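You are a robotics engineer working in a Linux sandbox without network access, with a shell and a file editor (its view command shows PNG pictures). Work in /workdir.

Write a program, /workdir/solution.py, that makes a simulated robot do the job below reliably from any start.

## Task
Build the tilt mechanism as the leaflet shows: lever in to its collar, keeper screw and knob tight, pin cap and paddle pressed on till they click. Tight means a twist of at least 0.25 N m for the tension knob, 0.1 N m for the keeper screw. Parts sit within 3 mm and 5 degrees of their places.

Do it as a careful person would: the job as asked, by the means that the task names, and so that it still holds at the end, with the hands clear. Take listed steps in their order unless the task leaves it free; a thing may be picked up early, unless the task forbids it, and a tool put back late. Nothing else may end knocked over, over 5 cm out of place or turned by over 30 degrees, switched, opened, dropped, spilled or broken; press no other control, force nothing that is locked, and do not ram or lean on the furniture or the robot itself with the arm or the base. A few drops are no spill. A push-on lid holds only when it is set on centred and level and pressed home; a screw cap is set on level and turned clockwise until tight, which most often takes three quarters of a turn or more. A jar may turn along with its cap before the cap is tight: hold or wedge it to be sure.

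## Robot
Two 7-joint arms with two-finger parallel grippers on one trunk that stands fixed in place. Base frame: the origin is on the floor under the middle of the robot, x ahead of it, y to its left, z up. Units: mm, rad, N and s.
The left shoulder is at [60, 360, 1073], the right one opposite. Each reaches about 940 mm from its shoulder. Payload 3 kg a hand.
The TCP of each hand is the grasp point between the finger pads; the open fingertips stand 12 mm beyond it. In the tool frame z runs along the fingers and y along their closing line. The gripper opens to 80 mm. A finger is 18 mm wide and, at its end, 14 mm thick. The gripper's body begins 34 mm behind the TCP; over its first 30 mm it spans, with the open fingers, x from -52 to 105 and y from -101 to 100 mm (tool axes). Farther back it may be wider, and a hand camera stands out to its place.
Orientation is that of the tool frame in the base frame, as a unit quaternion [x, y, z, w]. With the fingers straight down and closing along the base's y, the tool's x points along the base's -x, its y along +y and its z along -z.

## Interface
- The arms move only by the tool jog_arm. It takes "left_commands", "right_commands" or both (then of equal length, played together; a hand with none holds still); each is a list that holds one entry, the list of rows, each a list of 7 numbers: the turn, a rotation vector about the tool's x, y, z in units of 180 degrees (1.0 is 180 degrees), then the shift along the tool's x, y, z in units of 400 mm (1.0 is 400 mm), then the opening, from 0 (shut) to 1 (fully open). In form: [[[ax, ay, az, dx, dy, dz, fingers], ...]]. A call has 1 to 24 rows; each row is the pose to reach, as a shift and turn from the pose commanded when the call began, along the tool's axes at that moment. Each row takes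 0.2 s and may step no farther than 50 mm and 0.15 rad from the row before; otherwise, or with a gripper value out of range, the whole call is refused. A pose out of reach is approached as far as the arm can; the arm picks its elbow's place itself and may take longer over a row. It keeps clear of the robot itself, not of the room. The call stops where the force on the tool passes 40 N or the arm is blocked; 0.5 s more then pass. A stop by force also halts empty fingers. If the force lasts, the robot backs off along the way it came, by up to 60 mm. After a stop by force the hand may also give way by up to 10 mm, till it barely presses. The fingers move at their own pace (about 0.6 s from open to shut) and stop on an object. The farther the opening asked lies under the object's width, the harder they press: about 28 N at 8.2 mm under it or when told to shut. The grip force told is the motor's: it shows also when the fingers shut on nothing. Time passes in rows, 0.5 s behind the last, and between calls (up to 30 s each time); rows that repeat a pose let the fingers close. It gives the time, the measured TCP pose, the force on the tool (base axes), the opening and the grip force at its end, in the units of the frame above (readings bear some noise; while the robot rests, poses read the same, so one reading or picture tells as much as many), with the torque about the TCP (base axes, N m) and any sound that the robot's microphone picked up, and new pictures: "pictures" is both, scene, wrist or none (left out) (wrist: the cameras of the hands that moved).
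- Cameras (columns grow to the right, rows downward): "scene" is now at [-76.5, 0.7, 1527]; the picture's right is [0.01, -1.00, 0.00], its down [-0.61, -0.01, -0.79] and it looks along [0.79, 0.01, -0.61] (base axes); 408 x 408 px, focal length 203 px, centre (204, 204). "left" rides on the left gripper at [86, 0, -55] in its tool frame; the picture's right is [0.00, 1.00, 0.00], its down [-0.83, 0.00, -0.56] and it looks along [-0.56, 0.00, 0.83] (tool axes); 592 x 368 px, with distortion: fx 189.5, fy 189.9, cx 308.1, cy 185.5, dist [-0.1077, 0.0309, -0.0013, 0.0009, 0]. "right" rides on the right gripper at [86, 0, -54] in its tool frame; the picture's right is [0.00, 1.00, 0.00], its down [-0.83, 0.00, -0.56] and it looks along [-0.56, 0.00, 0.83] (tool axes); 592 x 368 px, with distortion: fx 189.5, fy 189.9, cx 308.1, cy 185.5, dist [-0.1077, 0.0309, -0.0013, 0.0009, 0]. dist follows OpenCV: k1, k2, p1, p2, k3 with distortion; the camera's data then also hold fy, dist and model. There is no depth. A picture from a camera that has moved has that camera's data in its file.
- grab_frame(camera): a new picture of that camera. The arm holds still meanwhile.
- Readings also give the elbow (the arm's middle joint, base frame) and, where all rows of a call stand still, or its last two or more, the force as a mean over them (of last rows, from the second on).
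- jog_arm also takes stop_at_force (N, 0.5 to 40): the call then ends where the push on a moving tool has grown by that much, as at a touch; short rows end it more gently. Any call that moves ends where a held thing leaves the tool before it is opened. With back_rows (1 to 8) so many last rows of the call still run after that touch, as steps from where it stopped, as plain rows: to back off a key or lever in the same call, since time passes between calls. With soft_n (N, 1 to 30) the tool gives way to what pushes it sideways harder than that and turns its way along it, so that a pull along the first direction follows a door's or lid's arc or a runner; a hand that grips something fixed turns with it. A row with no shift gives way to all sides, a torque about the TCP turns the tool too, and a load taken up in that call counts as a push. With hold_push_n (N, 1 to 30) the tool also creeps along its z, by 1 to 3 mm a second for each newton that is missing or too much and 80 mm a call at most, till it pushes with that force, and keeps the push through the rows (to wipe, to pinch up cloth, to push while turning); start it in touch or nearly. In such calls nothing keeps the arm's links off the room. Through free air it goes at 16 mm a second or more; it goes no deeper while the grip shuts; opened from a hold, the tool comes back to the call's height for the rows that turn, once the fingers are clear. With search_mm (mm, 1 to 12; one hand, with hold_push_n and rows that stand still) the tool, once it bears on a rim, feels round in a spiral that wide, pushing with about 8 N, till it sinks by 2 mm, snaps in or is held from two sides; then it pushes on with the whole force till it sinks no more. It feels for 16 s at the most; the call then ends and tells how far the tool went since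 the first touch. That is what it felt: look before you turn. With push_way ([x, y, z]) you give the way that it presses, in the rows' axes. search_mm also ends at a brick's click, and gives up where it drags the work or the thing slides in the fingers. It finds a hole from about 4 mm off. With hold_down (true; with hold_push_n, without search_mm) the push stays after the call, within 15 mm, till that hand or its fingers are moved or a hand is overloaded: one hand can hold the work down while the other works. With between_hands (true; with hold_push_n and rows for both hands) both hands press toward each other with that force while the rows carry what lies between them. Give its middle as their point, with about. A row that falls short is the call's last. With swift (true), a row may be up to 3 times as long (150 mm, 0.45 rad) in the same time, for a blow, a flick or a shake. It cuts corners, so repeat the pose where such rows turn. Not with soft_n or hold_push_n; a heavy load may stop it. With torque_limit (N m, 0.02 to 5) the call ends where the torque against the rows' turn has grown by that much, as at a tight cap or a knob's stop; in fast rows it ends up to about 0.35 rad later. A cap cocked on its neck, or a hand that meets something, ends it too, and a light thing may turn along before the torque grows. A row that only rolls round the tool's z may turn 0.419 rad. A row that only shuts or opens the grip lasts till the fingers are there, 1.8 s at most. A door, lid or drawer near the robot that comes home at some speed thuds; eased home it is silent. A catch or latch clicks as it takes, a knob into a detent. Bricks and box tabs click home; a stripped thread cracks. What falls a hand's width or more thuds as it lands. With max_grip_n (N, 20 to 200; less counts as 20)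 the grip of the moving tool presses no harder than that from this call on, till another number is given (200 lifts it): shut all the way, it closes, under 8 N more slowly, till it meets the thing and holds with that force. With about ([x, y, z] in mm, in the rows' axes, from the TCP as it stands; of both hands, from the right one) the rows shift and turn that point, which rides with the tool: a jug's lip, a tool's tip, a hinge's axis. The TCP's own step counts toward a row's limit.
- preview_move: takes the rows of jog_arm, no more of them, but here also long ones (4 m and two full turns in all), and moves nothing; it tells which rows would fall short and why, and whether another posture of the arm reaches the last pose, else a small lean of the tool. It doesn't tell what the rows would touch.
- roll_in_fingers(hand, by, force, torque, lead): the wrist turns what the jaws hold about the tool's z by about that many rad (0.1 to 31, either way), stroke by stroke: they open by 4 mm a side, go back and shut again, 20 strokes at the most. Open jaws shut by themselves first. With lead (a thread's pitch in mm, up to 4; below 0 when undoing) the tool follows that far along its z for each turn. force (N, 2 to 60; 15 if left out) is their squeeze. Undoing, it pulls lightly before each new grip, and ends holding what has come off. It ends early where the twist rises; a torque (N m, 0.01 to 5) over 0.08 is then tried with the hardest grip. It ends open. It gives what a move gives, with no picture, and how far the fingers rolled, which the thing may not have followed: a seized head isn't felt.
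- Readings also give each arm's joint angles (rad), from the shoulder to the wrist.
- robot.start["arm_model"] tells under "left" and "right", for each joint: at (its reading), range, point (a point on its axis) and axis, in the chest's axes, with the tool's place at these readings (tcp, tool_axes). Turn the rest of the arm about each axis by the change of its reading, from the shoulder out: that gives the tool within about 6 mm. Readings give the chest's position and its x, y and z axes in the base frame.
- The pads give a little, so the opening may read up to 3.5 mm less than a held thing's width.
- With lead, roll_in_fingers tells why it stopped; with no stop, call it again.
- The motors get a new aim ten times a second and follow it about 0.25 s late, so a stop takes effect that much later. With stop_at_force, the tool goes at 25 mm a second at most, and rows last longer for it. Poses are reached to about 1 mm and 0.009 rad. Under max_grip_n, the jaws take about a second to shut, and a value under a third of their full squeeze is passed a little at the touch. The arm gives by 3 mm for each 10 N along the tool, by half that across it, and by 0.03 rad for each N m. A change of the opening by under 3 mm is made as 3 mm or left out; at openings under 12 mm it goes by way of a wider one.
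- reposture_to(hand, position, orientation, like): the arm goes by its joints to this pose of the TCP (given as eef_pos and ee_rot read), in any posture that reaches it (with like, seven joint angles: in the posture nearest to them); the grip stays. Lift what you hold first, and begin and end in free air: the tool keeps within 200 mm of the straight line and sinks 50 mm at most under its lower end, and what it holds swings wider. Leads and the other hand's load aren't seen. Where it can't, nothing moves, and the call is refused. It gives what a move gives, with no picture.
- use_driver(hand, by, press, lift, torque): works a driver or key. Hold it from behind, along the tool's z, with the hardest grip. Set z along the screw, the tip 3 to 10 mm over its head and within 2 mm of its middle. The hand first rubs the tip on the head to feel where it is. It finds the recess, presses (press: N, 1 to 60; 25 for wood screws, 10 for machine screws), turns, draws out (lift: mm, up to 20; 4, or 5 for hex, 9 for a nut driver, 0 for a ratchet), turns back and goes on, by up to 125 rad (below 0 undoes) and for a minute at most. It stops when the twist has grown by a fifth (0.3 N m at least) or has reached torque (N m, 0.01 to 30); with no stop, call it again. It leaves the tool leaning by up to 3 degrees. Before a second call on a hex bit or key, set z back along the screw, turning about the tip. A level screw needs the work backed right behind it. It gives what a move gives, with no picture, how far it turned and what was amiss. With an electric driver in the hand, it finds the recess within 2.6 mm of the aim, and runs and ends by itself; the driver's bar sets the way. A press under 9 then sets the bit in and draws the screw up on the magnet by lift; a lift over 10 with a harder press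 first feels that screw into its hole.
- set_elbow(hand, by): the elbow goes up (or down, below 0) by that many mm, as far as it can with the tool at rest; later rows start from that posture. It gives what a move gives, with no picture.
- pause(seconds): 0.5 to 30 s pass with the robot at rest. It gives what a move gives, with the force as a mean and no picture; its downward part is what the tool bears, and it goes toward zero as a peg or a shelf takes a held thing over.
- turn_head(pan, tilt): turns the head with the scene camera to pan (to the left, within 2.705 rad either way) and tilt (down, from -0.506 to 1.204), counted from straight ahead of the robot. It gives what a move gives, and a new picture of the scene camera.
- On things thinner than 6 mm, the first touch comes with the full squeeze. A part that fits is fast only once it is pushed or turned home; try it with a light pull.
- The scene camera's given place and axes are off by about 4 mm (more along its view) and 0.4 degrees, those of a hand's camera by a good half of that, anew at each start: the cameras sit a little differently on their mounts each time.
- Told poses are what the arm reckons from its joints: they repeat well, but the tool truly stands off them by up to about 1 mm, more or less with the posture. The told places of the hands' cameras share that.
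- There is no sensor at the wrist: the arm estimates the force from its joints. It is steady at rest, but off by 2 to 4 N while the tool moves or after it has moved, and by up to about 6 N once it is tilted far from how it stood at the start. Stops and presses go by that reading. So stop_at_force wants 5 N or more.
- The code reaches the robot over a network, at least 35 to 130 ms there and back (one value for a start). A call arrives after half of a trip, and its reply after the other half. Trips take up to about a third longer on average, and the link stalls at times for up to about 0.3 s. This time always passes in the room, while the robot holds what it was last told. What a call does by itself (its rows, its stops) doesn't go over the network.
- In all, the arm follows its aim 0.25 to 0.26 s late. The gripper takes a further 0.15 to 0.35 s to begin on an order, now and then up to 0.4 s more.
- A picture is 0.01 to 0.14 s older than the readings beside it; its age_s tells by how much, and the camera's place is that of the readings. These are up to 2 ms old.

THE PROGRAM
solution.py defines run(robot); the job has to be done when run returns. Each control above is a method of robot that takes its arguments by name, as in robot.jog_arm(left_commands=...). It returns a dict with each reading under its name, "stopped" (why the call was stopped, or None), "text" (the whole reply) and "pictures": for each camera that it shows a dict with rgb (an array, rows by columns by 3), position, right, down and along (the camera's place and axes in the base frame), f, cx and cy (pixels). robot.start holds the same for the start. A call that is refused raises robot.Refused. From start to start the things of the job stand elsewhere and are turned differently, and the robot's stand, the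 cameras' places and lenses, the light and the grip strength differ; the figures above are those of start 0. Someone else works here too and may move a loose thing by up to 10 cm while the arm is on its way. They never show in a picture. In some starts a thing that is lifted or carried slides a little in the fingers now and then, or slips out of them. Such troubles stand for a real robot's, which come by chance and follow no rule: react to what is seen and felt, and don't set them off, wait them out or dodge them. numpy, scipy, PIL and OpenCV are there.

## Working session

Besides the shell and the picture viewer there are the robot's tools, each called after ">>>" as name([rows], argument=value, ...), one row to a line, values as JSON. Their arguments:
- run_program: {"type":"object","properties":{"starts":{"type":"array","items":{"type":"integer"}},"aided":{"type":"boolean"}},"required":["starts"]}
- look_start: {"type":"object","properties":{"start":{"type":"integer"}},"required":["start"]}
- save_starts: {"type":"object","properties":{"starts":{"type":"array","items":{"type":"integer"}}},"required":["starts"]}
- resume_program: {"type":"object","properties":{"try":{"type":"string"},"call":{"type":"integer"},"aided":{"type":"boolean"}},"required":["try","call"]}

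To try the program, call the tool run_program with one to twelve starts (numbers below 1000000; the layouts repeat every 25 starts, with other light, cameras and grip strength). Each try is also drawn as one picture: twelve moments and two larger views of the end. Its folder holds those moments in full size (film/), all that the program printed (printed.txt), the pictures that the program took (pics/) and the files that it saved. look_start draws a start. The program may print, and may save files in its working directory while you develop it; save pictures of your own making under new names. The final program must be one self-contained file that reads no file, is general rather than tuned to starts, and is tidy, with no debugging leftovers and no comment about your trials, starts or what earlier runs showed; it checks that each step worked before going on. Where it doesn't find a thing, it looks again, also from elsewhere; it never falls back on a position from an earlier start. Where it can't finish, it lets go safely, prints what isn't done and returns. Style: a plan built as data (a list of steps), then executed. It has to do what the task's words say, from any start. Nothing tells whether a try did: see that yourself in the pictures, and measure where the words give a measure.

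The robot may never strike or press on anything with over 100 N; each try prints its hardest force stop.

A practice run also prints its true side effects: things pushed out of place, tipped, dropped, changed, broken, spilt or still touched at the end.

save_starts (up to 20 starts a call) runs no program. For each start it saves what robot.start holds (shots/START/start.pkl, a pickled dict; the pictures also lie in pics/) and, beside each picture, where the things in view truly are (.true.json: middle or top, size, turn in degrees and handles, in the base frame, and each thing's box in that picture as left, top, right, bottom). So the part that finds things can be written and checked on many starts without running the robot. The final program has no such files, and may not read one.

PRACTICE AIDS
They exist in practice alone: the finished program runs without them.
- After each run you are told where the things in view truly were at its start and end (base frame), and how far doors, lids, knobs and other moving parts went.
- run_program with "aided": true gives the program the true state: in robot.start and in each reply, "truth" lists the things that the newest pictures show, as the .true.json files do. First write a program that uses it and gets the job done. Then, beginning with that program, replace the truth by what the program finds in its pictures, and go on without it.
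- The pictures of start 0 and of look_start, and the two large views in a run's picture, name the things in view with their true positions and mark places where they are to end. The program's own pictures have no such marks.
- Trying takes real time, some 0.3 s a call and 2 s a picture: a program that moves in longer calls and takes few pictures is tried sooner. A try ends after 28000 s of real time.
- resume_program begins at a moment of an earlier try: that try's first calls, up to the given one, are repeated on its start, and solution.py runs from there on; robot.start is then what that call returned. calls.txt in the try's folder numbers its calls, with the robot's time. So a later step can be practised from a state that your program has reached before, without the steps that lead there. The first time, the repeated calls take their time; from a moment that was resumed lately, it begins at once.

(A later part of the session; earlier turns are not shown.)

```bash
cd /workdir && cat src/a_geometry.py src/b_models.py src/b_parts.py
```

```text
"""Builds the chair tilt mechanism of the leaflet with two arms and their hand cameras.

Every part has a small solid model. The models are found in the pictures by their edges, they tell the
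planner where a hand has room, and they give each part's seat on the plate. The job itself is the list
PLAN at the end of this file. Lengths are in mm, angles in degrees unless named otherwise; poses are 4 x 4.
"""
import copy
import itertools
import re
from dataclasses import dataclass, field, replace

import cv2
import numpy as np
from scipy.spatial import cKDTree
from scipy.spatial.transform import Rotation


class Trouble(Exception):
    """Something did not go as planned; the step may be tried again."""


# ---------------------------------------------------------------- poses

X, Y, Z = np.eye(3)


def norm(v):
    return np.linalg.norm(v, axis=-1)


def unit(v):
    v = np.asarray(v, float)
    return v / np.maximum(norm(v), 1e-9)[..., None]


def shift(*v):
    pose = np.eye(4)
    pose[:3, 3] = np.ravel(v)
    return pose


def turn(axis, degrees):
    pose = np.eye(4)
    pose[:3, :3] = cv2.Rodrigues(unit(axis) * np.radians(degrees))[0]
    return pose


def twist(v):
    """The pose that shifts by v[:3] and turns by the rotation vector v[3:]."""
    return shift(v[:3]) @ turn(v[3:], norm(v[3:]))


def inv(pose):
    out = np.eye(4)
    out[:3, :3] = pose[:3, :3].T
    out[:3, 3] = -pose[:3, 3] @ pose[:3, :3]
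    return out


def apply(pose, points):
    return np.asarray(points, float) @ pose[:3, :3].T + pose[:3, 3]


def rotvec(pose):
    return Rotation.from_matrix(pose[..., :3, :3]).as_rotvec(degrees=True)


def apart(a, b):
    """How far two poses differ; a degree counts as 1 mm."""
    return max(norm(a[:3, 3] - b[:3, 3]), norm(rotvec(inv(a) @ b)))


def heading(pose):
    return np.degrees(np.arctan2(pose[1, 0], pose[0, 0]))


def angle(a, b):
    return np.degrees(np.arccos(np.clip((unit(a) * unit(b)).sum(-1), -1, 1)))


def swing(a, b):
    """The least turn that takes direction a to direction b."""
    axis = np.cross(a, b)
    return turn(axis if norm(axis) > 1e-9 else frame(a)[:3, 0], angle(a, b))


def frame(z, origin=(0, 0, 0)):
    """A pose whose z axis is the given direction and whose y axis is level."""
    z = unit(z)
    y = unit(np.cross(Z, z)) if abs(z[2]) < 0.9999 else Y
    pose = shift(origin)
    pose[:3, :3] = np.column_stack([np.cross(y, z), y, z])
    return pose


def about(pose, point, rotation):
    return shift(point) @ rotation @ shift(-np.asarray(point)) @ pose


def blend(a, b, share):
    v = rotvec(inv(a) @ b)
    pose = a @ turn(v, norm(v) * share)
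    pose[:3, 3] = a[:3, 3] + share * (b[:3, 3] - a[:3, 3])
    return pose


DOWN = turn(Y, 180)


# ---------------------------------------------------------------- solid models

class Shape:
    """A union of convex solids, with the edges that a camera can see and a cloud of surface points."""

    def __init__(self, step=3.0):
        self.step = step
        self.solids, self.rods = [], []
        self.points = self.tangents = self.cloud = self.corners = np.zeros((0, 3))

    @property
    def middle(self):
        return (self.corners.min(0) + self.corners.max(0)) / 2

    @property
    def size(self):
        return np.ptp(self.corners, axis=0)

    def between(self, low, high):
        return self.cloud[(self.cloud[:, 2] >= low) & (self.cloud[:, 2] <= high)]

    def _edge(self, points, tangents):
        self.points = np.vstack([self.points, points])
        self.tangents = np.vstack([self.tangents, np.broadcast_to(tangents, np.shape(points))])
        return self

    def line(self, a, b):
        a, b = np.array(a, float), np.array(b, float)
        n = int(norm(b - a) / self.step + 0.4)
        return self._edge(a + (b - a) * ((np.arange(n) + 0.5) / max(n, 1))[:, None], unit(b - a))

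    def loop(self, corners):
        for i in range(len(corners)):
            self.line(corners[i - 1], corners[i])
        return self

    def ring(self, centre, axis, radius):
        u, v = frame(axis)[:3, :2].T
        n = max(12, int(2 * np.pi * radius / self.step) // 4 * 4)
        t = np.arange(n)[:, None] * 2 * np.pi / n
        return self._edge(centre + radius * (u * np.cos(t) + v * np.sin(t)), v * np.cos(t) - u * np.sin(t))

    def _solid(self, low, high, normals):
        """Adds the convex solid between two matching outlines."""
        corners = np.vstack([low, high])
        self.solids.append((normals, (corners @ normals.T).max(0)))
        self.corners = np.vstack([self.corners, corners])
        spans = lambda a, b, gap: np.linspace(a, b, int(np.max(norm(b - a)) / gap) + 2)
        rims = [np.vstack([spans(c[i - 1], c[i], 4)[1:] for i in range(len(c))]) for c in (low, high)]
        if len(rims[0]) != len(rims[1]):
            rims = [low, high]
        caps = [spans(r[::2], r.mean(0) + 0 * r[::2], 8).reshape(-1, 3) for r in rims]
        walls = [spans(low, high, 4).reshape(-1, 3), spans(rims[0][::2], rims[1][::2], 8).reshape(-1, 3)]
        cloud = np.vstack([self.cloud, *rims, *walls, *caps])
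        self.cloud = cloud[np.sort(np.unique(np.round(cloud / 3), axis=0, return_index=True)[1])]

    def prism(self, outline, low, high, axes=(0, 1, 2), edges=True):
        basis = np.eye(3)[list(axes)]
        a, b = (np.c_[np.array(outline, float), np.full(len(outline), h)] @ basis for h in (low, high))
        sides = unit(np.cross(np.roll(a, -1, 0) - a, basis[2]))
        sides *= np.sign(((a - a.mean(0)) * sides).sum(1))[:, None]
        self._solid(a, b, np.vstack([sides, basis[2], -basis[2]]))
        if edges:
            self.loop(a).loop(b)
            for p, q in zip(a, b):
                self.line(p, q)
        return self

    def box(self, x, y, z, edges=True):
        return self.prism([(x[0], y[0]), (x[1], y[0]), (x[1], y[1]), (x[0], y[1])], *z, edges=edges)

    def rod(self, low, high, radius, top=None, at=(0, 0), rims=(True, True), edges=True):
        """A cylinder or cone along z."""
        top = radius if top is None else top
        a, b = np.array([*at, low], float), np.array([*at, high], float)
        t = np.arange(16)[:, None] * np.pi / 8
        out = X * np.cos(t) + Y * np.sin(t)
        sides = unit(np.c_[out[:, :2], np.full(16, (radius - top) / (high - low))])
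        self._solid(a + out * radius, b + out * top, np.vstack([sides, Z, -Z]))
        if edges:
            self.rods.append((a, b, radius, top))
            for wanted, centre, r in zip(rims, (a, b), (radius, top)):
                if wanted:
                    self.ring(centre, Z, r)
        return self

    def turned(self, *profile):
        """A solid of revolution about z through the given (height, radius) pairs."""
        profile = [(profile[0][0], 0), *profile, (profile[-1][0], 0)]
        for before, (z0, r0), (z1, r1), after in zip(profile, profile[1:], profile[2:], profile[3:]):
            if z1 > z0:
                self.rod(z0, z1, r0, r1, rims=(before[0] == z0 and before[1] < r0, after[0] == z1 and after[1] < r1))
        return self

    def edges(self, eye):
        """The edge points and their tangents that are seen from eye."""
        points, tangents = [self.points], [self.tangents]
        for a, b, r0, r1 in self.rods:
            n = int((b[2] - a[2]) / self.step + 0.4)
            toward = (eye - a) * (1, 1, 0)
            c = min(r0 / max(norm(toward), 1e-6), 1)
            share = ((np.arange(n) + 0.5) / max(n, 1))[:, None]
            for side in (1, -1):
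                out = unit(toward) * c + side * np.cross(Z, unit(toward)) * np.sqrt(1 - c * c)
                points.append(a + (b - a) * share + out * (r0 + (r1 - r0) * share))
                tangents.append(np.tile(unit(b - a + out * (r1 - r0)), (n, 1)))
        points, tangents = np.vstack(points), np.vstack(tangents)
        seen = ~self.hides(points, eye, -0.2)
        return points[seen], tangents[seen]

    def hides(self, points, eye, grow):
        """Which points have a part of the shape between them and the eye."""
        def crosses(normals, offsets, points):
            rate = normals @ (eye - points).T
            t = ((offsets + grow)[:, None] - normals @ points.T) / np.where(np.abs(rate) < 1e-9, 1e-9, rate)
            return np.where(rate <= -1e-9, t, 0).max(0, initial=0) < np.where(rate > -1e-9, t, 1).min(0, initial=1)

        if not self.solids:
            return np.zeros(len(points), bool)
        hidden = crosses(np.vstack([np.eye(3), -np.eye(3)]), np.r_[self.corners.max(0), -self.corners.min(0)], points)
        if hidden.any():
            hidden[hidden] = np.any([crosses(*solid, points[hidden]) for solid in self.solids], 0)
        return hidden

    def distance(self, points):
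        """A lower bound of each point's distance from the shape, negative inside."""
        return np.min([(normals @ points.T - offsets[:, None]).max(0) for normals, offsets in self.solids], 0)


def plate_shape():
    """x runs toward the stud, y to the side of the pin's head, z up from the foot."""
    s = Shape(4).box((-125, 125), (-88, 88), (0, 18)).box((-112.5, 112.5), (-58.4, 45.1), (18, 20.8), edges=False)
    half = [(83.7, 45.1), (83.7, 80.3), (112.5, 80.3), (112.5, -80.3), (83.7, -80.3), (83.7, -58.4)]
    s.loop([(x, y, 20.5) for x, y in half + [(-x, y) for x, y in half[::-1]]])
    for side in (1, -1):
        s.prism([(-98.2, 20.5), (39.7, 20.5), (39.7, 32), (21.7, 65), (-62.5, 65), (-98.2, 28)],
                *sorted((30.2 * side, 33 * side)), axes=(0, 2, 1))
        for y in (30.2 * side, 33 * side):
            s.ring((PIVOT[0], y, PIVOT[1]), Y, 4.6).ring((LEVER_HOLE[0], y, LEVER_HOLE[1]), Y, 4.3)
        s.ring((98.4, 67.2 * side, 23), Z, 6.6).ring((-98.4, 67.2 * side, 23), Z, 6.6)
    s.rod(20.5, 31.3, 3.1, at=(PEG, 0)).rod(20.5, 82, 3.8, at=(STUD, 0))
    for y in ((-57.6, -54.2), (-36.8, -33.3)):
        s.box((-87.3, -63.4), y, (55.7, 58))
    return s.box((-87.3, -63.4), (-57.6, -33.3), (20.5, 55.7)).ring((*SCREW_HOLE, 55.7), Z, 2.7)


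def housing_shape():
    s = Shape(3).box((-75, 8.4), (-28.8, 28.8), (0, 50.7)).box((8.4, 74.8), (-24.4, 24.4), (0, 3.6))
    s.rod(50.7, 77.2, 19.5, at=(SOCKET, 0)).ring((SOCKET, 0, 77.2), Z, 15.2).ring((51.2, 0, 5.5), Z, 10.3)
    for y in (-28.8, 28.8):
        s.ring((-9.4, y, 22.3), Y, 4.3).ring((-61.5, y, 31), Y, 4.3)
    return s


def keeper_shape():
    s = Shape(2).box((-26.2, -0.9), (-7.6, 7.6), (18, 40.3)).box((-0.9, 25.9), (-7.6, 7.6), (18, 20.5))
    s.box((-26.2, -18.5), (-7.6, 7.6), (0, 18)).box((-9.2, -0.9), (-7.6, 7.6), (0, 18))
    return s.ring((15.9, 0, 20.5), Z, 3)


def paddle_shape():
    outline = [(-9, 24), (9, 24), (21.3, 41), (21.3, 70.5), (15, 77), (-15, 77), (-21.3, 70.5), (-21.3, 41)]
    return Shape(3).prism(outline, -7.7, 7.7, axes=(1, 2, 0)).rod(0, 24, 7.5)


def gripper_shape(opening):
    """In the tool's frame; all but the fingers is drawn a little too large."""
    s = Shape().prism([(-21, -32), (21, -32), (34, -72), (34, -122), (-34, -122), (-34, -72)], -106, 106, (0, 2, 1), False)
    for side in (1, -1):
        y = lambda d: side * (opening / 2 + d)
        s.box((-9.2, 9.2), sorted((y(0), y(14))), (-5, 12.4), False)
        s.prism([(y(8), -5), (y(14), -5), (y(26), -24), (y(26), -34), (y(10), -34)], -10.5, 10.5, (1, 2, 0), False)
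    s.box((-55, -25), (-27, 27), (-86, -34), False).box((20, 78), (-83, -20), (-150, -103), False)
    s.prism([(73, -56), (93, -42), (117, -66), (100, -86), (30, -104), (30, -83)], -22, 22, (0, 2, 1), False)
    return s.rod(-290, -100, 50, edges=False)


def board_shape():
    """The parts board with its cradles and its label; z is 0 on its top."""
    s = Shape(10).loop([(-175, -450, 0), (175, -450, 0), (175, 450, 0), (-175, 450, 0)])
    for x, half, places, top in ((-134, 10, (295, 340), 15), (-139, 10, (-110, -265), 15),
                                 (-78, 21, (-155,), 30), (-78, 31, (-243, -310), 30)):
        for y in places:
            s.box((x - half, x + half), (y - 6, y + 6), (0, top), False)
    s.box((-155, -125), (-395, -365), (0, 16), False).rod(0, 7, 10, at=(-5, 325), edges=False)
    return s.box((-174, -154), (314, 444), (-2, -1), False)


def surroundings_shape():
    """The room that the leaflet and the cloth take up behind the board."""
    s = Shape().prism([(190, -9), (400, -9), (400, 300), (365, 300)], -230, 230, (0, 2, 1), False)
    return s.box((60, 300), (480, 700), (-9, 80), False)


def pad_marks(opening):
    """The edges between the dark pads and the fingers, as the hand's own camera sees them."""
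    s = Shape(1.5)
    for side in (1, -1):
        inner, outer = side * (opening / 2 + 2), side * (opening / 2 + 9)
        s.line((9.6, inner, 8), (9.6, outer, 8)).line((9.6, outer, 7), (9.6, outer, -4.8))
        s.line((8.6, outer, -5.85), (-8.6, outer, -5.85)).line((-9.6, outer - side, -5.85), (-9.6, inner + side, -5.85))
    return s


# Places on the plate and in the housing.
PEG, STUD, SOCKET = -20.3, 66.3, -35.5
PIVOT, LEVER_HOLE, SCREW_HOLE = (5.8, 43), (-46.2, 52), (-75.3, -45.5)

# Round parts have their z along their axis and their origin at the end that goes in first.
SHAPES = {
    "board": board_shape(),
    "surroundings": surroundings_shape(),
    "plate": plate_shape(),
    "stop": Shape(2).rod(0, 14, 11).ring((0, 0, 14), Z, 4.3),
    "housing": housing_shape(),
    "pin": Shape(2).turned((0, 2.3), (4, 3.9), (78, 3.9), (78, 7.9), (91.5, 7.9)),
    "cap": Shape(1.5).turned((0, 8.4), (15.2, 8.4), (16.7, 7)),
    "spring": Shape(2.5).rod(0, 39.2, 17).ring((0, 0, 39.2), Z, 13.1),
    "sleeve": Shape(3).rod(0, 37, 23).ring((0, 0, 37), Z, 18.5),
    "washer": Shape(2).rod(0, 4.8, 17.1).ring((0, 0, 4.8), Z, 5.3),
    "knob": Shape(3).turned((0, 16), (4, 16), (4, 24.3), (9, 26.7), (37, 26.7), (42, 24.3)),
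    "lever": Shape(3).turned((0, 2.4), (5, 3.8), (74, 3.8), (74, 8.7), (77.3, 8.7), (77.3, 3.8), (220, 3.8)),
    "keeper": keeper_shape(),
    "screw": Shape(1).turned((0, 2.35), (11.7, 2.35), (11.7, 4.8), (14.5, 4.8), (15.6, 3.7)),
    "paddle": paddle_shape(),
    "gas lift": Shape(4).turned((0, 12), (25, 13.9), (85, 13.9), (85, 24.4), (200, 24.4)),
    "screwdriver": Shape(3).turned((0, 1.2), (4, 2.3), (101, 2.3), (101, 10.3), (105, 12.7), (124, 12.5), (150, 16),
                                   (194, 16.8), (203, 10)).ring((0, 0, 124), Z, 12.6).ring((0, 0, 190), Z, 16.8),
}

SEATS = {
    "stop": shift(PEG, 0, 21),
    "housing": shift(14.8, 0, 21),
    "pin": frame(Y, (PIVOT[0], -45, PIVOT[1])),
    "cap": frame(-Y, (PIVOT[0], -33.3, PIVOT[1])),
    "spring": shift(STUD, 0, 25),
    "sleeve": shift(STUD, 0, 25),
    "washer": shift(STUD, 0, 65),
    "knob": shift(STUD, 0, 70),
    "lever": frame(-Y, (LEVER_HOLE[0], 41, LEVER_HOLE[1])),
    "keeper": shift(SCREW_HOLE[0] + 15.9, SCREW_HOLE[1], 37.7) @ turn(Z, 180),
    "screw": shift(*SCREW_HOLE, 46.5),
    "paddle": frame(-Y, (LEVER_HOLE[0], -157.3, LEVER_HOLE[1])),
    "gas lift": shift(14.8 + SOCKET, 0, 72),
}

BOARD, TABLE = 749.0, 740.0
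WORK = shift(-70, 55, 0) @ turn(Z, -10)  # the place on the board where both hands reach all round the plate


# ---------------------------------------------------------------- the parts: how they look, lie, are held and go in

@dataclass(eq=False)
class Grip:
    pose: np.ndarray  # the tool in the part's frame
    width: float
    cost: float = 0
    rough: bool = False  # good only for moving the part to a better place
    doubt: float = 0  # how much narrower than width the part may turn out between the fingers


@dataclass
class Part:
    hand: str
    paints: list  # colours, each with the range of z that has it
    rests: list  # how it may lie: the slope of its z and its spin about it; the proper way comes first
    spin: float  # it is the same when turned about its z by this much
    grips: list
    way: list = ()  # the shifts from its seat through which it goes in
    home: float = 3  # how far short of the way's last point it may stop
    cradle: np.ndarray = None  # where the board keeps it
    squeeze: float = 0  # the opening asked to hold it

    @property
    def turns(self):
        return [turn(Z, degrees) for degrees in np.arange(0, 360, self.spin)]


def grips(z, width, pitches, spins=(0,), at=(0, 0), x=0, back=0, cost=0, **kind):
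    """Grips across a part at the height z, the first pitch and spin being the best. Pitch 0 is from its top."""
    return [Grip(shift(*at, z) @ turn(Z, spin) @ turn(Y, pitch) @ DOWN @ shift(x, 0, -back), width,
                 cost + 0.7 * i + 0.1 * j, **kind) for i, pitch in enumerate(pitches) for j, spin in enumerate(spins)]


def straight(start, end=0):
    return [(0, 0, start), (0, 0, end)]


def lowest(name, pose):
    return apply(pose, SHAPES[name].corners)[:, 2].min()


def grounded(name, pose, height):
    return shift(0, 0, height - lowest(name, pose)) @ pose


def resting(name, slope, spin):
    """The pose of a part that lies on a floor at the origin."""
    pose = turn(Y, 90 - slope) @ turn(Z, spin)
    return grounded(name, shift(-apply(pose, SHAPES[name].middle)) @ pose, 0)


UPRIGHT, LYING, INVERTED = (90, 0), (0, 0), (-90, 0)
DARK, GREY = [("dark", 0, 999)], [("grey", 0, 999)]
TUMBLED = (45, -45, 60, -60, 90, -90, 135, -135)
SCOOPS = [Grip(shift(0, 0, 9) @ turn(Y, 76) @ turn(Z, spin) @ DOWN @ shift(x, 0, -9.6), 15, 2 + abs(x) / 4 + np.sin(np.radians(spin)) ** 2,
               rough=True, doubt=11) for spin in range(0, 360, 15) for x in (0, 4, -4, 7, -7)]

# In the order in which they are looked for: what is easy to tell comes first.
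PARTS = {
    "plate": Part("left", [("dark", 19, 21)], [UPRIGHT], 360,
                  grips(55, 66, (0, -12, 12, -24, 24), (0, 180), at=(-5, 0))),
    "gas lift": Part("right", [("grey", 0, 85), ("dark", 85, 200)], [LYING], 7.5,
                     grips(128, 49, (90, -90)), straight(36), 8, cradle=frame(-Y, (-78, -140, 28))),
    "housing": Part("left", DARK, [UPRIGHT, (0, 90), (0, -90)], 360,
                    grips(66, 39, (0,), (90, 270, 75, 105, 255, 285), at=(SOCKET, 0))
                    + grips(68, 39, (-15, -28, 15), (90, 270), at=(SOCKET, 0), cost=1)
                    + grips(68, 39, (0, -15, -28), (45, 135, 225, 315, 0, 180), at=(SOCKET, 0), cost=2, rough=True)
                    + grips(69, 39, TUMBLED[:4], (90, 270), at=(SOCKET, 0), cost=4), straight(68)),
    "screwdriver": Part("right", [("red", 101, 124), ("dark", 124, 190)], [(2.3, 0)], 7.5,
                        grips(147, 32, (-90,), back=6)),
    "paddle": Part("right", DARK, [LYING], 180,
                   grips(12, 15, (90, 75), (0, 5, -5, 7, -7), back=9)
                   + grips(55, 42.6, (90, -90, 75, -75), back=8, cost=2, rough=True), straight(30), 12),
    "lever": Part("right", DARK, [LYING], 7.5, grips(118, 7.6, (90, 75), back=6.5) + grips(118, 7.6, (90, -90), back=9.5, cost=2),
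                  straight(86), 2, cradle=frame(-Y, (-139, -80, 14))),
    "pin": Part("left", GREY, [(3, 0)], 15, grips(85, 15.8, (-50, -60, -70), x=-5.7, back=8.7)
                + grips(50, 7.8, (-90, 90), back=8, cost=2, rough=True), straight(90), 4, cradle=frame(Y, (-134, 275.3, 14))),
    "washer": Part("left", GREY, [UPRIGHT], 15, grips(11, 34.2, (0,)) + grips(13.4, 34.2, (0,), cost=2), straight(24), 6,
                   cradle=shift(-5, 325, 7)),
    "stop": Part("left", [("red", 0, 99)], [UPRIGHT, LYING], 7.5,
                 grips(15, 22, (0,)) + grips(16.3, 22, (-15, -28, 15), cost=1, rough=True)
                 + grips(7, 22, (60, -60, 90), back=7, cost=3, rough=True), straight(50), 8, squeeze=19.5),
    "cap": Part("right", [("orange", 0, 99)], [UPRIGHT, LYING], 15,
                grips(17, 16.8, (-28,)) + grips(16.5, 16.8, (0, -15, 15), cost=1, rough=True)
                + grips(11, 16.8, (-75, -60), back=9, cost=3) + grips(9, 16.8, (60, 90), back=9, cost=4, rough=True), straight(22), 6),
    "keeper": Part("right", GREY, [UPRIGHT, (0, 90), (0, -90)], 360,
                   grips(38, 25.3, (-10, -20, -30), (-90,), at=(-13.5, 0)) + grips(38, 25.3, (10, 20), (90,), at=(-13.5, 0), cost=2)
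                   + grips(36, 15.2, (0, -20, 20), (0, 180), at=(-13.5, 0), cost=2, rough=True)
                   + grips(33, 25.3, (-60, 60, -90, 90), (-90, 90), at=(-13.5, 0), back=9, cost=4, rough=True),
                   [(0, 1.5, 26), (0, 1.5, 9), (0, 0, 6), (0, 0, 0)], 4.5),
    "sleeve": Part("left", GREY, [UPRIGHT, LYING], 15,
                   grips(36, 46, (0, -15, -28, 15)) + grips(26, 46, TUMBLED, back=6, cost=3), straight(64), 8),
    "spring": Part("left", GREY, [UPRIGHT, LYING], 15,
                   grips(36, 34, (0, -15, -28, 15)) + grips(28, 34, TUMBLED, back=4, cost=3), straight(64), 2.5),
    "knob": Part("left", DARK, [UPRIGHT, LYING], 15,
                 grips(32, 52.5, (0,), doubt=2) + grips(34, 52.5, (-15, -28, 15), cost=1, rough=True, doubt=2)
                 + grips(28, 52.5, TUMBLED, back=7, cost=3, rough=True, doubt=2), straight(20, 10), 2.5),
    "screw": Part("right", [("speck", 0, 99)], [(14, 0), INVERTED], 15,
                  grips(13.4, 9.6, (76,), x=5.5, back=8.3) + SCOOPS
                  + [grip for x in (0, 5, -5) for grip in grips(5, 4.7, (155, 180, 205), x=x, back=6.5, cost=2 + abs(x), rough=True)],
                  straight(17, 7.5), 2),
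}
```

```bash
cd /workdir && cat src/c_camera.py src/c_camera2.py src/d_hand.py
```

```text
# ---------------------------------------------------------------- pictures and edge fitting

class Shot:
    """One picture of a hand's camera, with where it was taken from."""

    def __init__(self, picture, hand):
        self.rgb = np.asarray(picture["rgb"], np.float32)
        self.smooth = cv2.GaussianBlur(self.rgb, (0, 0), 0.6)
        self.focal = np.array([picture["f"], picture["fy"]])
        self.centre = np.array([picture["cx"], picture["cy"]])
        self.dist = np.array(picture["dist"], float)
        self.told = shift(picture["position"])
        axes = np.column_stack([picture["right"], picture["down"], picture["along"]])
        self.told[:3, :3] = Rotation.from_matrix(axes).as_matrix()
        self.hand, self.tool, self.opening = hand, hand.pose, hand.opening
        self.blockers = [(hand.shape(), hand.pose)]

    @property
    def camera(self):
        return self.told @ twist(self.hand.mount)

    def carried(self, move):
        """The same picture as if everything in it had been moved."""
        other = copy.copy(self)
        other.told, other.tool = move @ self.told, move @ self.tool
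        other.blockers = [(shape, move @ pose) for shape, pose in self.blockers]
        return other

    def _distort(self, x, y):
        k1, k2, p1, p2, k3 = self.dist
        r2 = np.minimum(x * x + y * y, 5)
        k = 1 + r2 * (k1 + r2 * (k2 + r2 * k3))
        return np.stack([x * k + 2 * p1 * x * y + p2 * (r2 + 2 * x * x), y * k + p1 * (r2 + 2 * y * y) + 2 * p2 * x * y], -1)

    def project(self, points):
        c = apply(inv(self.camera), points)
        depth = np.maximum(c[..., 2], 1e-3)
        return self._distort(c[..., 0] / depth, c[..., 1] / depth) * self.focal + self.centre

    def rays(self, pixels):
        goal = (np.asarray(pixels, float) - self.centre) / self.focal
        xy = goal.copy()
        for _ in range(12):
            xy += goal - self._distort(xy[..., 0], xy[..., 1])
        return unit(np.concatenate([xy, np.ones_like(xy[..., :1])], -1) @ self.camera[:3, :3].T)

    def sees(self, points, blockers=(), margin=1.2):
        """Which points lie inside the picture and behind none of the blockers."""
        u, v = self.project(points).T
        seen = (u > 4) & (v > 4) & (u < self.rgb.shape[1] - 5) & (v < self.rgb.shape[0] - 5)
        eye = self.camera[:3, 3]
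        for shape, pose in [*self.blockers, *blockers]:
            if seen.any():
                back = inv(pose)
                solids = shape if shape is not self.blockers[0][0] else shape.front
                seen[seen] = ~solids.hides(apply(back, points[seen]), apply(back, eye), margin)
        return seen

    def sample(self, image, pixels, method=cv2.INTER_LINEAR):
        grid = np.asarray(pixels, np.float32).reshape(-1, 2)
        rows = -(-len(grid) // 4096)
        padded = np.resize(grid, (rows, min(len(grid), 4096), 2))
        values = cv2.remap(image, padded[..., 0], padded[..., 1], method, borderMode=cv2.BORDER_REPLICATE)
        return values.reshape(-1, *image.shape[2:])[:len(grid)].reshape(*np.shape(pixels)[:-1], *image.shape[2:])

    def outline(self, shape, pose, blockers=(), everything=False):
        """The model's visible edge points, their pixels and the edges' normals in the picture."""
        points, tangents = shape.edges(apply(inv(pose), self.camera[:3, 3]))
        points, tangents = apply(pose, points), tangents @ pose[:3, :3].T
        if not everything:
            seen = self.sees(points, blockers)
            points, tangents = points[seen], tangents[seen]
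        pixels = self.project(points)
        along = unit(self.project(points + 0.1 * tangents) - pixels)
        return points, pixels, along[:, ::-1] * (-1, 1)

    def match(self, shape, pose, reach, blockers=(), everything=False):
        """Looks across each model edge for the picture's edge.

        Returns the points, the pixels that each moves across its edge per mm, the edge's offset and its weight.
        """
        points, pixels, normals = self.outline(shape, pose, blockers, everything)
        if not len(points):
            return points, points, np.zeros(0), np.zeros(0)
        steps = np.arange(-reach - 1, reach + 1.01, 0.5)
        across = pixels[:, None] + normals[:, None] * steps[:, None]
        along = (normals[:, ::-1] * (1, -1))[:, None]
        profile = sum(self.sample(self.smooth, across + k * along, cv2.INTER_CUBIC) for k in (-1, 0, 1)) / 3
        slope, steps = norm(profile[:, 2:] - profile[:, :-2]), steps[1:-1]
        middle = slope[:, 1:-1]
        peaks = (middle > slope[:, :-2]) & (middle >= slope[:, 2:])
        merit = peaks * np.sqrt(middle) * np.exp(-0.85 * (steps[1:-1] / reach) ** 2)
        i, j = np.arange(len(points)), merit.argmax(1) + 1
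        a, b, c = slope[i, j - 1], slope[i, j], slope[i, j + 1]
        offsets = steps[j] + np.clip(0.25 * (a - c) / np.minimum(a - 2 * b + c, -1e-6), -0.5, 0.5)
        gains = np.stack([((self.project(points + 0.1 * axis) - pixels) * normals).sum(1) * 10 for axis in np.eye(3)], 1)
        return points, gains, offsets, np.clip((b - 5) / 20, 0, 1) * peaks.any(1)


def leverage(points, gains, axes):
    """Pixels per mm of shift and per degree of turn about the axes of a pose."""
    turning = np.cross(points - axes[:3, 3], gains) * np.pi / 180
    return np.hstack([gains @ axes[:3, :3], turning @ axes[:3, :3]])


def robust_step(jacobian, offsets, weights, slack, so_far, reach):
    """A least-squares step that disregards outliers and is drawn back by the slack; also its covariance."""
    prior, step = 1 / np.maximum(np.asarray(slack, float), 1e-4) ** 2, np.zeros(len(slack))
    for width in (0.6, 0.4, 0.3, 0.25, 0.25):
        w = weights / (1 + ((offsets - jacobian @ step) / (max(reach, 1.6) * width)) ** 2) ** 2
        spread = np.linalg.inv(jacobian.T @ (jacobian * w[:, None]) + np.diag(prior))
        step = spread @ (jacobian.T @ (w * offsets) - prior * so_far)
    return step, spread


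@dataclass
class Fit:
    pose: np.ndarray
    support: float  # the share of the visible edge that the pictures confirm
    count: int
    spread: np.ndarray


def fit(shape, pose, shots, slack, reaches=(4, 3, 2, 1.5), blockers=(), axes=None):
    """Moves a model onto its edges in the shots. slack: how far it may shift along and turn about the axes."""
    axes = shift(apply(pose, shape.corners.mean(0))) if axes is None else axes
    delta, now = np.zeros(6), pose
    for reach in reaches:
        points, gains, offsets, weights = map(np.concatenate, zip(*(s.match(shape, now, reach, blockers) for s in shots)))
        jacobian = leverage(points, gains, axes @ shift(delta[:3]))
        step, spread = robust_step(jacobian, offsets, weights, slack, delta, reach)
        delta = delta + step
        now = axes @ twist(delta) @ inv(axes) @ pose
    support = (weights * np.exp(-((offsets - jacobian @ step) / 0.7) ** 2)).sum() / max(len(weights), 1)
    return Fit(now, support, len(weights), np.sqrt(np.diag(spread)))


def find_pads(hand, shots):
    """A first value of how the camera sits on its mount, from where the dark pads show."""
    grid = np.arange(-5, 5.1, 0.5)
    trials = np.array([(x, y, z) for z in np.arange(-4.5, 4.6, 1.5) for x in grid for y in grid])
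    merit = np.zeros(len(trials))
    hand.mount = np.zeros(6)
    for shot in shots:
        points, pixels, normals = shot.outline(pad_marks(shot.opening), shot.tool, everything=True)
        middles = np.outer(np.sign(apply(inv(shot.tool), points)[:, 1]), (0, shot.opening / 2 + 4, 0)) + Z
        normals = normals * np.sign(((pixels - shot.project(apply(shot.tool, middles))) * normals).sum(1))[:, None]
        moved = shot.project(points - (trials @ shot.camera[:3, :3].T)[:, None])
        tone = cv2.GaussianBlur(np.log(shot.rgb.mean(2) + 15), (0, 0), 1)
        merit += np.tanh(2 * (shot.sample(tone, moved + normals) - shot.sample(tone, moved - normals))).mean(1)
    hand.mount[:3] = trials[merit.argmax()]


def calibrate(hand, shots, plate=None):
    """Refines the camera's mount from the pads and, if given, from the plate, whose refined pose is returned."""
    slack, delta = np.array([2, 2, 2, 0.25, 0.25, 0.25, 5, 5, 5, 0.05, 0.05, 2]), np.zeros(6)
    for reach in (2.5, 2, 1.5, 1.5):
        blocks = []
        for shot in shots:
            points, gains, offsets, weights = shot.match(pad_marks(shot.opening), shot.tool, reach, everything=True)
            blocks.append((np.c_[-leverage(points, gains, shot.camera), 0 * gains, 0 * gains], offsets, weights * 8 / len(shots)))
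            if plate is not None:
                now = plate @ twist(delta)
                points, gains, offsets, weights = shot.match(SHAPES["plate"], now, reach)
                blocks.append((np.c_[-leverage(points, gains, shot.camera), leverage(points, gains, now)], offsets, weights * 0.3))
        step, _ = robust_step(*map(np.concatenate, zip(*blocks)), slack, np.r_[hand.mount, delta], reach)
        hand.mount, delta = hand.mount + step[:6], delta + step[6:]
    return None if plate is None else plate @ twist(delta)


# ---------------------------------------------------------------- finding things

CELL = 2.5


def ramp(value, low, high):
    return np.clip((value - low) / (high - low), 0, 1)


def cells(low, high):
    return np.stack(np.meshgrid(np.arange(low[0], high[0], CELL), np.arange(low[1], high[1], CELL), indexing="ij"), -1)


def beyond(board, points):
    """How far the points lie outside the board's outline."""
    return (np.abs(apply(inv(board), points)[..., :2]) - (175, 450)).max(-1)


def floor(board, points, margin=0):
    """The height of the board or the table under the points."""
    return np.where(beyond(board, points) < margin, BOARD, TABLE)


class Evidence:
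    """The colours in some shots, leaving out the pixels that known things explain."""

    def __init__(self, shots, board=None, blockers=()):
        self.shots, self.board, self.blockers, self.layers = shots, board, blockers, {}

    def colours(self, shot, colour):
        """For each pixel how much it looks like the colour, measured against the board's wood, and if it counts."""
        height, width = shot.rgb.shape[:2]
        spread = lambda values: cv2.resize(np.float32(values).reshape(height // 4, width // 4), (width, height))
        eye, rays = shot.camera[:3, 3], shot.rays(np.mgrid[1.5:width:4, 1.5:height:4].T.reshape(-1, 2))
        counts = shot.sees(eye + 1000 * rays, self.blockers, 3)
        red, green, blue = np.moveaxis(np.log((shot.smooth + 10) / (shot.hand.wood + 10)), 2, 0)
        if colour == "wood":
            return np.dstack([ramp(red - blue, -0.3, -0.15) * ramp(green, -0.9, -0.6), spread(counts) ** 2])
        behind = eye + rays * (TABLE - eye[2]) / np.minimum(rays[:, 2:], -0.01)
        table = spread((apply(inv(self.board), behind)[:, :2] > (-218, -595)).all(1)) * (blue - red < 0.75)
        behind = eye + rays * (BOARD - eye[2]) / np.minimum(rays[:, 2:], -0.01)
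        bare = np.uint8(np.where(table > 0.5, shot.rgb[..., 2], shot.hand.wood[2]))
        around = np.log((cv2.medianBlur(bare, 17 if colour == "speck" else 125) + 10.0) / (shot.hand.wood[2] + 10))
        on_board = spread(beyond(self.board, behind)) < -3
        grey = ramp(blue - red, 0.05, 0.22) * np.maximum(on_board, ramp(around - blue, 0.1, 0.3))
        plain = ramp(green - red, -0.3, -0.1)
        like = {"grey": np.maximum(grey, ramp(-green, 0.6, 1)) * plain,
                "dark": np.maximum(grey * ramp(-green, 0, 0.3), ramp(-green, 0.5, 0.9)) * plain,
                "speck": np.maximum(grey * on_board, ramp(np.abs(around - blue), 0.05, 0.25)) * ramp(green - red, -0.08, -0.02),
                "red": ramp(red + blue - 2 * green, 0.3, 0.6),
                "orange": ramp(red - blue, 0.25, 0.55) * ramp(green - blue, 0, 0.15)}[colour]
        return np.dstack([like, spread(counts) ** 2 * table])

    def agreement(self, colour, points):
        """How much the shots agree that the points have the colour; near shots count most."""
        if colour not in self.layers:
            self.layers[colour] = [np.float32(self.colours(shot, colour)) for shot in self.shots]
        total = weights = 0
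        for shot, layers in zip(self.shots, self.layers[colour]):
            values = shot.sample(layers, shot.project(points))
            weight = values[..., 1] * (300 / np.maximum(norm(points - shot.camera[:3, 3]), 200)) ** 3
            total, weights = total + weight * values[..., 0], weights + weight
        return np.float32(total / (weights + 0.15))

    def painted(self, name, pose):
        """How well the inside of a part at this pose has the part's colours."""
        shares = []
        for colour, low, high in PARTS[name].paints:
            points = SHAPES[name].between(low, high)
            shares.append(self.agreement(colour, apply(pose, 0.8 * points + 0.2 * points.mean(0))).mean())
        return np.mean(shares)

    def candidates(self, name, rest, ground, count):
        """The likeliest poses of a part that rests in the given way somewhere on the ground."""
        shape = SHAPES[name]
        radius = (norm(apply(rest, shape.corners)[:, :2]).max() // CELL + 4) * CELL
        around = cells((-radius, -radius), (radius + 1, radius + 1))
        headings = np.zeros(1) if PARTS[name].spin < 180 and abs(rest[2, 2]) > 0.99 else np.arange(0, 360, 7.5 if radius > 70 else 20)
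        slices = []
        for colour, low, high in PARTS[name].paints:
            heights = apply(rest, shape.between(low, high))[:, 2]
            for share in (0.03, 0.48, 0.95) if np.ptp(heights) > 12 and abs(rest[2, 2]) > 0.9 else (0.48,):
                height = heights.min() + share * np.ptp(heights)
                points = np.dstack([around, around[..., :1] * 0 + height]).reshape(-1, 3)
                slices.append((self.agreement(colour, ground + height * Z) ** 2, points, low, high))
        scores = np.zeros((len(headings), *ground.shape[:2]), np.float32)
        for score, yaw in zip(scores, headings):
            local = [(apply(inv(turn(Z, yaw) @ rest), points), low, high) for _, points, low, high in slices]
            away = np.array([np.max([shape.distance(p), low - p[:, 2], p[:, 2] - high], 0) for p, low, high in local])
            inside, halo = away < 0.3, (away > 2) & (away < 7)
            for (seen, *_), kernel in zip(slices, inside / inside.sum() - 0.7 * halo / halo.sum()):
                score += cv2.filter2D(seen, -1, np.float32(kernel).reshape(around.shape[:2]), borderType=cv2.BORDER_CONSTANT)
        index = np.indices(scores.shape, sparse=True)
        for _ in range(count):
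            k, i, j = np.unravel_index(scores.argmax(), scores.shape)
            yield shift(ground[i, j]) @ turn(Z, headings[k]) @ rest
            alike = np.abs((headings - headings[k] + 180) % 360 - 180) < 50
            scores[alike[index[0]] & (np.hypot(index[1] - i, index[2] - j) * CELL < max(0.4 * radius, 10))] = -9

    def weigh(self, name, found):
        """Lets a fit's support count the part's colours too."""
        found.support *= ramp(self.painted(name, found.pose), -0.1, 0.6) * ramp(found.count, 0, 30)
        return found

    def examine(self, name, pose):
        """Fits a part near the pose; at the board's edge it may lean."""
        shape, middle = SHAPES[name], apply(pose, SHAPES[name].middle)
        shots = sorted(self.shots, key=lambda s: norm(s.camera[:3, 3] - middle) + 999 * ~s.sees(middle[None], self.blockers)[0])
        outside = beyond(self.board, apply(pose, shape.corners))
        poses, slack = [pose], (4, 4, 0.5, 0.3, 0.3, 8)
        if outside.min() < 2 and outside.max() > -2 and shape.size.max() < 100:
            out = unit([beyond(self.board, middle + axis) - beyond(self.board, middle) for axis in np.eye(3)])
            edge = (middle - out * beyond(self.board, middle)) * (1, 1, 0) + BOARD * Z
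            poses.append(about(grounded(name, pose, BOARD), edge, turn(np.cross(Z, out), 19)))
            slack = (4, 4, 3, 8, 8, 8)
        reaches = (6, 4, 3, 2, 1.5) if shape.size.max() > 30 else (3, 2, 1.5, 1.5)
        fits = [fit(shape, pose, shots[:4], slack, reaches, self.blockers) for pose in poses]
        return self.weigh(name, max(fits, key=lambda f: f.support))

    def search(self, name, centre, radius, tumbled=False):
        """The best places of a part within the radius of the centre, best first."""
        part, (x, y) = PARTS[name], self.board[:2, 3]
        low, high = np.maximum(centre[:2] - radius, (x - 225, y - 580)), np.minimum(centre[:2] + radius, (x + 195, y + 580))
        xy = cells(np.minimum(low, high - 20), np.maximum(high, low + 20))
        ground = np.dstack([xy, floor(self.board, np.dstack([xy, xy[..., :1]]))])
        fits = [] if part.cradle is None else [self.examine(name, self.board @ part.cradle)]
        if not fits or fits[0].support < 0.4:
            for rest in part.rests if tumbled or name == "screw" else part.rests[:1]:
                poses = self.candidates(name, resting(name, *rest), ground, 12 if name == "screw" else 5)
                fits += [self.examine(name, pose) for pose in poses]
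        return sorted(fits, key=lambda f: -f.support)


def find_board(shots):
    xy = cells((450, -750), (1070, 850))
    ground = np.dstack([xy, np.full(xy.shape[:2], BOARD)])
    wood = Evidence(shots).agreement("wood", ground)
    best = cv2.blur(wood, (int(900 / CELL), int(350 / CELL)), borderType=cv2.BORDER_CONSTANT).argmax()
    pose = shift(ground.reshape(-1, 3)[best])
    return fit(SHAPES["board"], pose, shots, (8, 8, 0, 0, 0, 2), (8, 6, 4, 3, 2, 1.5), axes=pose)


# ---------------------------------------------------------------- arms

class Arm:
    """The kinematics of one arm, for many postures at once."""

    def __init__(self, model, chest):
        self.at, self.limits = np.array(model["at"]), np.array(model["range"])
        self.limits[3, 0] = max(self.limits[3, 0], 0.5)
        self.axes, self.points = unit(model["axis"]) @ chest[:3, :3].T, apply(chest, model["point"])
        self.tool = shift(model["tcp"])
        self.tool[:3, :3] = Rotation.from_matrix(np.array(model["tool_axes"]).T).as_matrix()
        self.tool = chest @ self.tool
        self.shoulder = self.points[0]
        self.cross = np.array([np.cross(np.eye(3), axis) for axis in self.axes])

    def forward(self, joints):
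        """The tool's poses, and the joints' axes and points."""
        n = len(joints)
        rotation, origin = np.tile(np.eye(3), (n, 1, 1)), np.zeros((n, 3))
        axes, points = np.zeros((n, 7, 3)), np.zeros((n, 7, 3))
        for j, k in enumerate(self.cross):
            t = (joints[:, j] - self.at[j])[:, None, None]
            axes[:, j], points[:, j] = rotation @ self.axes[j], rotation @ self.points[j] + origin
            rotation = rotation @ (np.eye(3) + np.sin(t) * k + (1 - np.cos(t)) * (k @ k))
            origin = points[:, j] - rotation @ self.points[j]
        poses = np.tile(np.eye(4), (n, 1, 1))
        poses[:, :3, :3], poses[:, :3, 3] = rotation, origin
        return poses @ self.tool, axes, points

    def solve(self, goals, seeds, rounds=30):
        """Joint angles for the goals, found from the seeds, and whether each goal is reached."""
        joints = np.array(np.broadcast_to(seeds, (len(goals), 7)), float)
        low, high = self.limits[:, 0] + 0.04, self.limits[:, 1] - 0.04
        for _ in range(rounds):
            poses, axes, points = self.forward(joints)
            error = np.c_[(goals[:, :3, 3] - poses[:, :3, 3]) / 300,
                          np.radians(rotvec(goals[:, :3, :3] @ poses[:, :3, :3].transpose(0, 2, 1)))]
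            if norm(error).max() < 1e-3:
                break
            jacobian = np.concatenate([np.cross(axes, poses[:, None, :3, 3] - points) / 300, axes], 2).transpose(0, 2, 1)
            ease = np.tile([1, 1, 0.35, 1, 1, 1, 1], (len(goals), 1))
            for _ in range(2):
                eased = (jacobian * ease[:, None]).transpose(0, 2, 1)
                step = (eased @ np.linalg.solve(jacobian @ eased + 1e-3 * np.eye(6), error[..., None]))[..., 0]
                ease = ease * ~(((joints <= low) & (step < 0)) | ((joints >= high) & (step > 0)))
            step *= np.minimum(1, 0.4 / np.maximum(np.abs(step).max(1), 1e-9))[:, None]
            joints = np.clip(joints + step, low, high)
        return joints, norm(error) < 4e-3

    def links(self, joints):
        """Points along the forearm and the wrist of each posture; the arm is about 60 mm thick around them."""
        points = self.forward(joints)[2]
        return np.stack([points[:, 3] + share * (points[:, 4] - points[:, 3]) for share in np.linspace(0.2, 1, 7)], 1)

    def awkward(self, joints):
        room = np.minimum(joints - self.limits[:, 0], self.limits[:, 1] - joints)
        cost = (np.maximum(1 - room / 0.45, 0) ** 2).sum(1) * 4 + np.maximum(np.abs(joints[:, 2]) - 0.3, 0) * 2
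        return cost + 0.1 * np.abs(joints[:, 6]) + 0.2 * np.abs(joints[:, 4]) + 0.4 * np.maximum(1.4 - joints[:, 3], 0)

    def strain(self, goals):
        """For each goal how awkward its easiest posture is (infinite if there is none), and that posture."""
        goals = np.array(goals)
        seeds = [(0.2, 0.4, 0.1, 1.6, 0, 1.1, roll) for roll in (0.4, -2.2)]
        joints, reached = self.solve(np.concatenate([goals] * len(seeds)), np.repeat(seeds, len(goals), 0))
        cost = np.where(reached, self.awkward(joints), np.inf).reshape(len(seeds), -1)
        return cost.min(0), joints.reshape(len(seeds), -1, 7)[cost.argmin(0), np.arange(len(goals))]


class Hand:
    """One arm's gripper and camera, and the plain motions."""

    shapes = {}

    def __init__(self, robot, name):
        self.robot, self.name, self.side = robot, name, 1 if name == "left" else -1
        chest = shift(robot.start["chest position"])
        chest[:3, :3] = np.array(robot.start["chest axes"]).T
        self.arm = Arm(robot.start["arm_model"][name], chest)
        self.mount, self.wood = np.zeros(6), np.array([185.0, 157, 117])
        self.other = None
        self.held = self.move = self.grip = None  # the part in the fingers, the move planned for it, and the grip as measured
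        self.sounds, self.barred = [], []  # barred: poses that the hand failed to get to
        self.read(robot.start)
        self.aim, self.asked = self.pose, min(self.opening, 80)  # what the robot was last told
        self.doubt = np.zeros(2)  # the variance of the aim's place and turn, in units of that of one reading
        self.lens = inv(self.pose) @ Shot(robot.start["pictures"][name], self).told

    def read(self, reply):
        self.pose = shift(reply[self.name + "_eef_pos"])
        self.pose[:3, :3] = Rotation.from_quat(reply[self.name + "_ee_rot"]).as_matrix()
        self.opening, self.joints = reply[self.name + "_opening"], np.array(reply[self.name + "_joint angles"])
        self.force, self.moment = np.array(reply[self.name + "_force"]), np.array(reply[self.name + "_moment"])

    def call(self, control, **arguments):
        try:
            reply = getattr(self.robot, control)(**arguments)
        except self.robot.Refused as refusal:
            raise Trouble(f"the robot refused a call: {refusal}") from refusal
        self.read(reply)
        self.other.read(reply)
        self.sounds += [line for line in reply["text"].splitlines() if line.startswith("heard")]
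        return reply

    def work(self, control, **arguments):
        """Calls one of the controls that move the hand by themselves."""
        reply = self.call(control, hand=self.name, **arguments)
        self.aim, self.doubt = self.pose, np.ones(2)
        return reply

    def shape(self, opening=None):
        key = int(round(self.opening if opening is None else opening))
        if key not in self.shapes:
            self.shapes[key] = gripper_shape(key)
            self.shapes[key].front = copy.copy(self.shapes[key])
            self.shapes[key].front.solids = self.shapes[key].solids[:5]
        return self.shapes[key]

    def look(self):
        return Shot(self.robot.grab_frame(camera=self.name)["pictures"][self.name], self)

    def rows(self, poses, openings=None, partner=None, **options):
        """Runs through the poses, one a row, till they are done or a call is stopped. partner: the other hand's."""
        jobs = [(self, poses, openings or [self.asked] * len(poses))]
        jobs += [(self.other, partner, [self.other.asked] * len(poses))] if partner else []
        for first in range(0, len(poses), 24):
            commands, last = {}, min(first + 24, len(poses)) - 1
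            for hand, goals, widths in jobs:
                steps = [inv(hand.aim) @ goal for goal in goals[first:last + 1]]
                rows = [[*(rotvec(step) / 180), *(step[:3, 3] / 400), np.clip(width / 80, 0, 1)]
                        for step, width in zip(steps, widths[first:])]
                commands[hand.name + "_commands"] = [np.array(rows).tolist()]
            reply = self.call("jog_arm", **commands, **options)
            row = re.search(r"row (\d+)", reply["stopped"] or "")
            for hand, goals, widths in jobs:
                hand.asked = widths[last]
                hand.track([hand.aim, *goals[first:last + 1]][:int(row[1]) + 1 if row else None], reply["stopped"])
            if reply["stopped"] or self.short_of(poses[last]):
                break
        return reply

    def track(self, poses, stopped):
        """Rows count from the commanded pose, which is not told: reckons it from the rows run and the readings."""
        a, b = poses[-2:]
        way, moved = b[:3, 3] - a[:3, 3], apart(poses[0], b)
        self.aim = blend(a, b, np.clip((self.pose - a)[:3, 3] @ way / (way @ way + 0.01), -3, 1)) if stopped else b
        self.doubt += (bool(stopped) + self.doubt[1] * (moved / 100) ** 2 + 0.02, 0.002)
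        if self.short_of(self.aim) or norm(rotvec(inv(self.aim) @ self.pose)) > 1.5 + 3 * norm(self.moment):
            self.aim, self.doubt = self.pose, np.ones(2)
        elif moved > 2 and norm(self.force) < 4.5:
            gain = self.doubt / (self.doubt + 1)
            place = blend(self.aim, self.pose, gain[0])[:3, 3]
            self.aim, self.doubt = blend(self.aim, self.pose, gain[1]), self.doubt * (1 - gain)
            self.aim[:3, 3] = place

    def route(self, goals, step=40, degrees=7.5, start=None):
        """Rows along straight lines through the goals."""
        poses, last = [], self.aim if start is None else start
        for goal in goals:
            n = max(norm(goal[:3, 3] - last[:3, 3]) / step, norm(rotvec(inv(last) @ goal)) / degrees) - 1e-6
            poses += [blend(last, goal, share) for share in np.linspace(0, 1, int(np.ceil(n)) + 1)[1:]]
            last = goal
        return poses

    def sweep(self, start, goal, joints):
        """Rows along a straight line, the wrist rolling the way that its joints allow; the last joints, or None."""
        leaning = swing(start[:3, 2], goal[:3, 2])
        lean, roll = rotvec(leaning), heading(inv(leaning @ start) @ goal)
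        rolls = np.array([roll, roll - 360 * np.sign(roll)])

        def between(roll, share):
            pose = turn(lean, norm(lean) * share) @ start @ turn(Z, roll * share)
            pose[:3, 3] = start[:3, 3] + share * (goal[:3, 3] - start[:3, 3])
            return pose

        cost, misses = np.abs(rolls) / 360, np.zeros(2)
        for share in np.linspace(0, 1, 9):
            joints, reached = self.arm.solve(np.array([between(r, share) for r in rolls]), joints, 14)
            cost, misses = cost + self.arm.awkward(joints) * (1 if share == 1 else 0.3), misses + ~reached
        best = (cost + 20 * misses).argmin()
        n = int(max(norm(goal[:3, 3] - start[:3, 3]) / 30, (norm(lean) + abs(rolls[best])) / 8)) + 1
        return [between(rolls[best], share) for share in np.linspace(0, 1, n + 1)[1:]], None if misses[best] else joints[best]

    def line(self, *goals, step=40, rest=0, **options):
        return self.rows(self.route(goals, step) + [goals[-1]] * rest or [goals[-1]], **options)

    def miss(self, goal):
        return apart(self.pose, goal)

    def short_of(self, goal):
        """Whether the tool is farther from the goal than the arm's give explains."""
        return self.miss(goal) > 5 + 0.5 * norm(self.force)

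    def feel(self, *goals, force=6, step=2):
        """Goes slowly through the goals; tells whether a touch or a loss stopped it."""
        return bool(self.line(*goals, step=step, stop_at_force=force)["stopped"])

    def fingers(self, opening):
        if abs(min(opening, 80) - self.asked) > 0.5:
            self.rows([self.aim] * 3, [min(opening, 80)] * 3)

    def bears(self, grip):
        """Whether the opening is that of the grip."""
        return max(grip.width - grip.doubt - 4.5, 0.8) < self.opening < grip.width + 3
```

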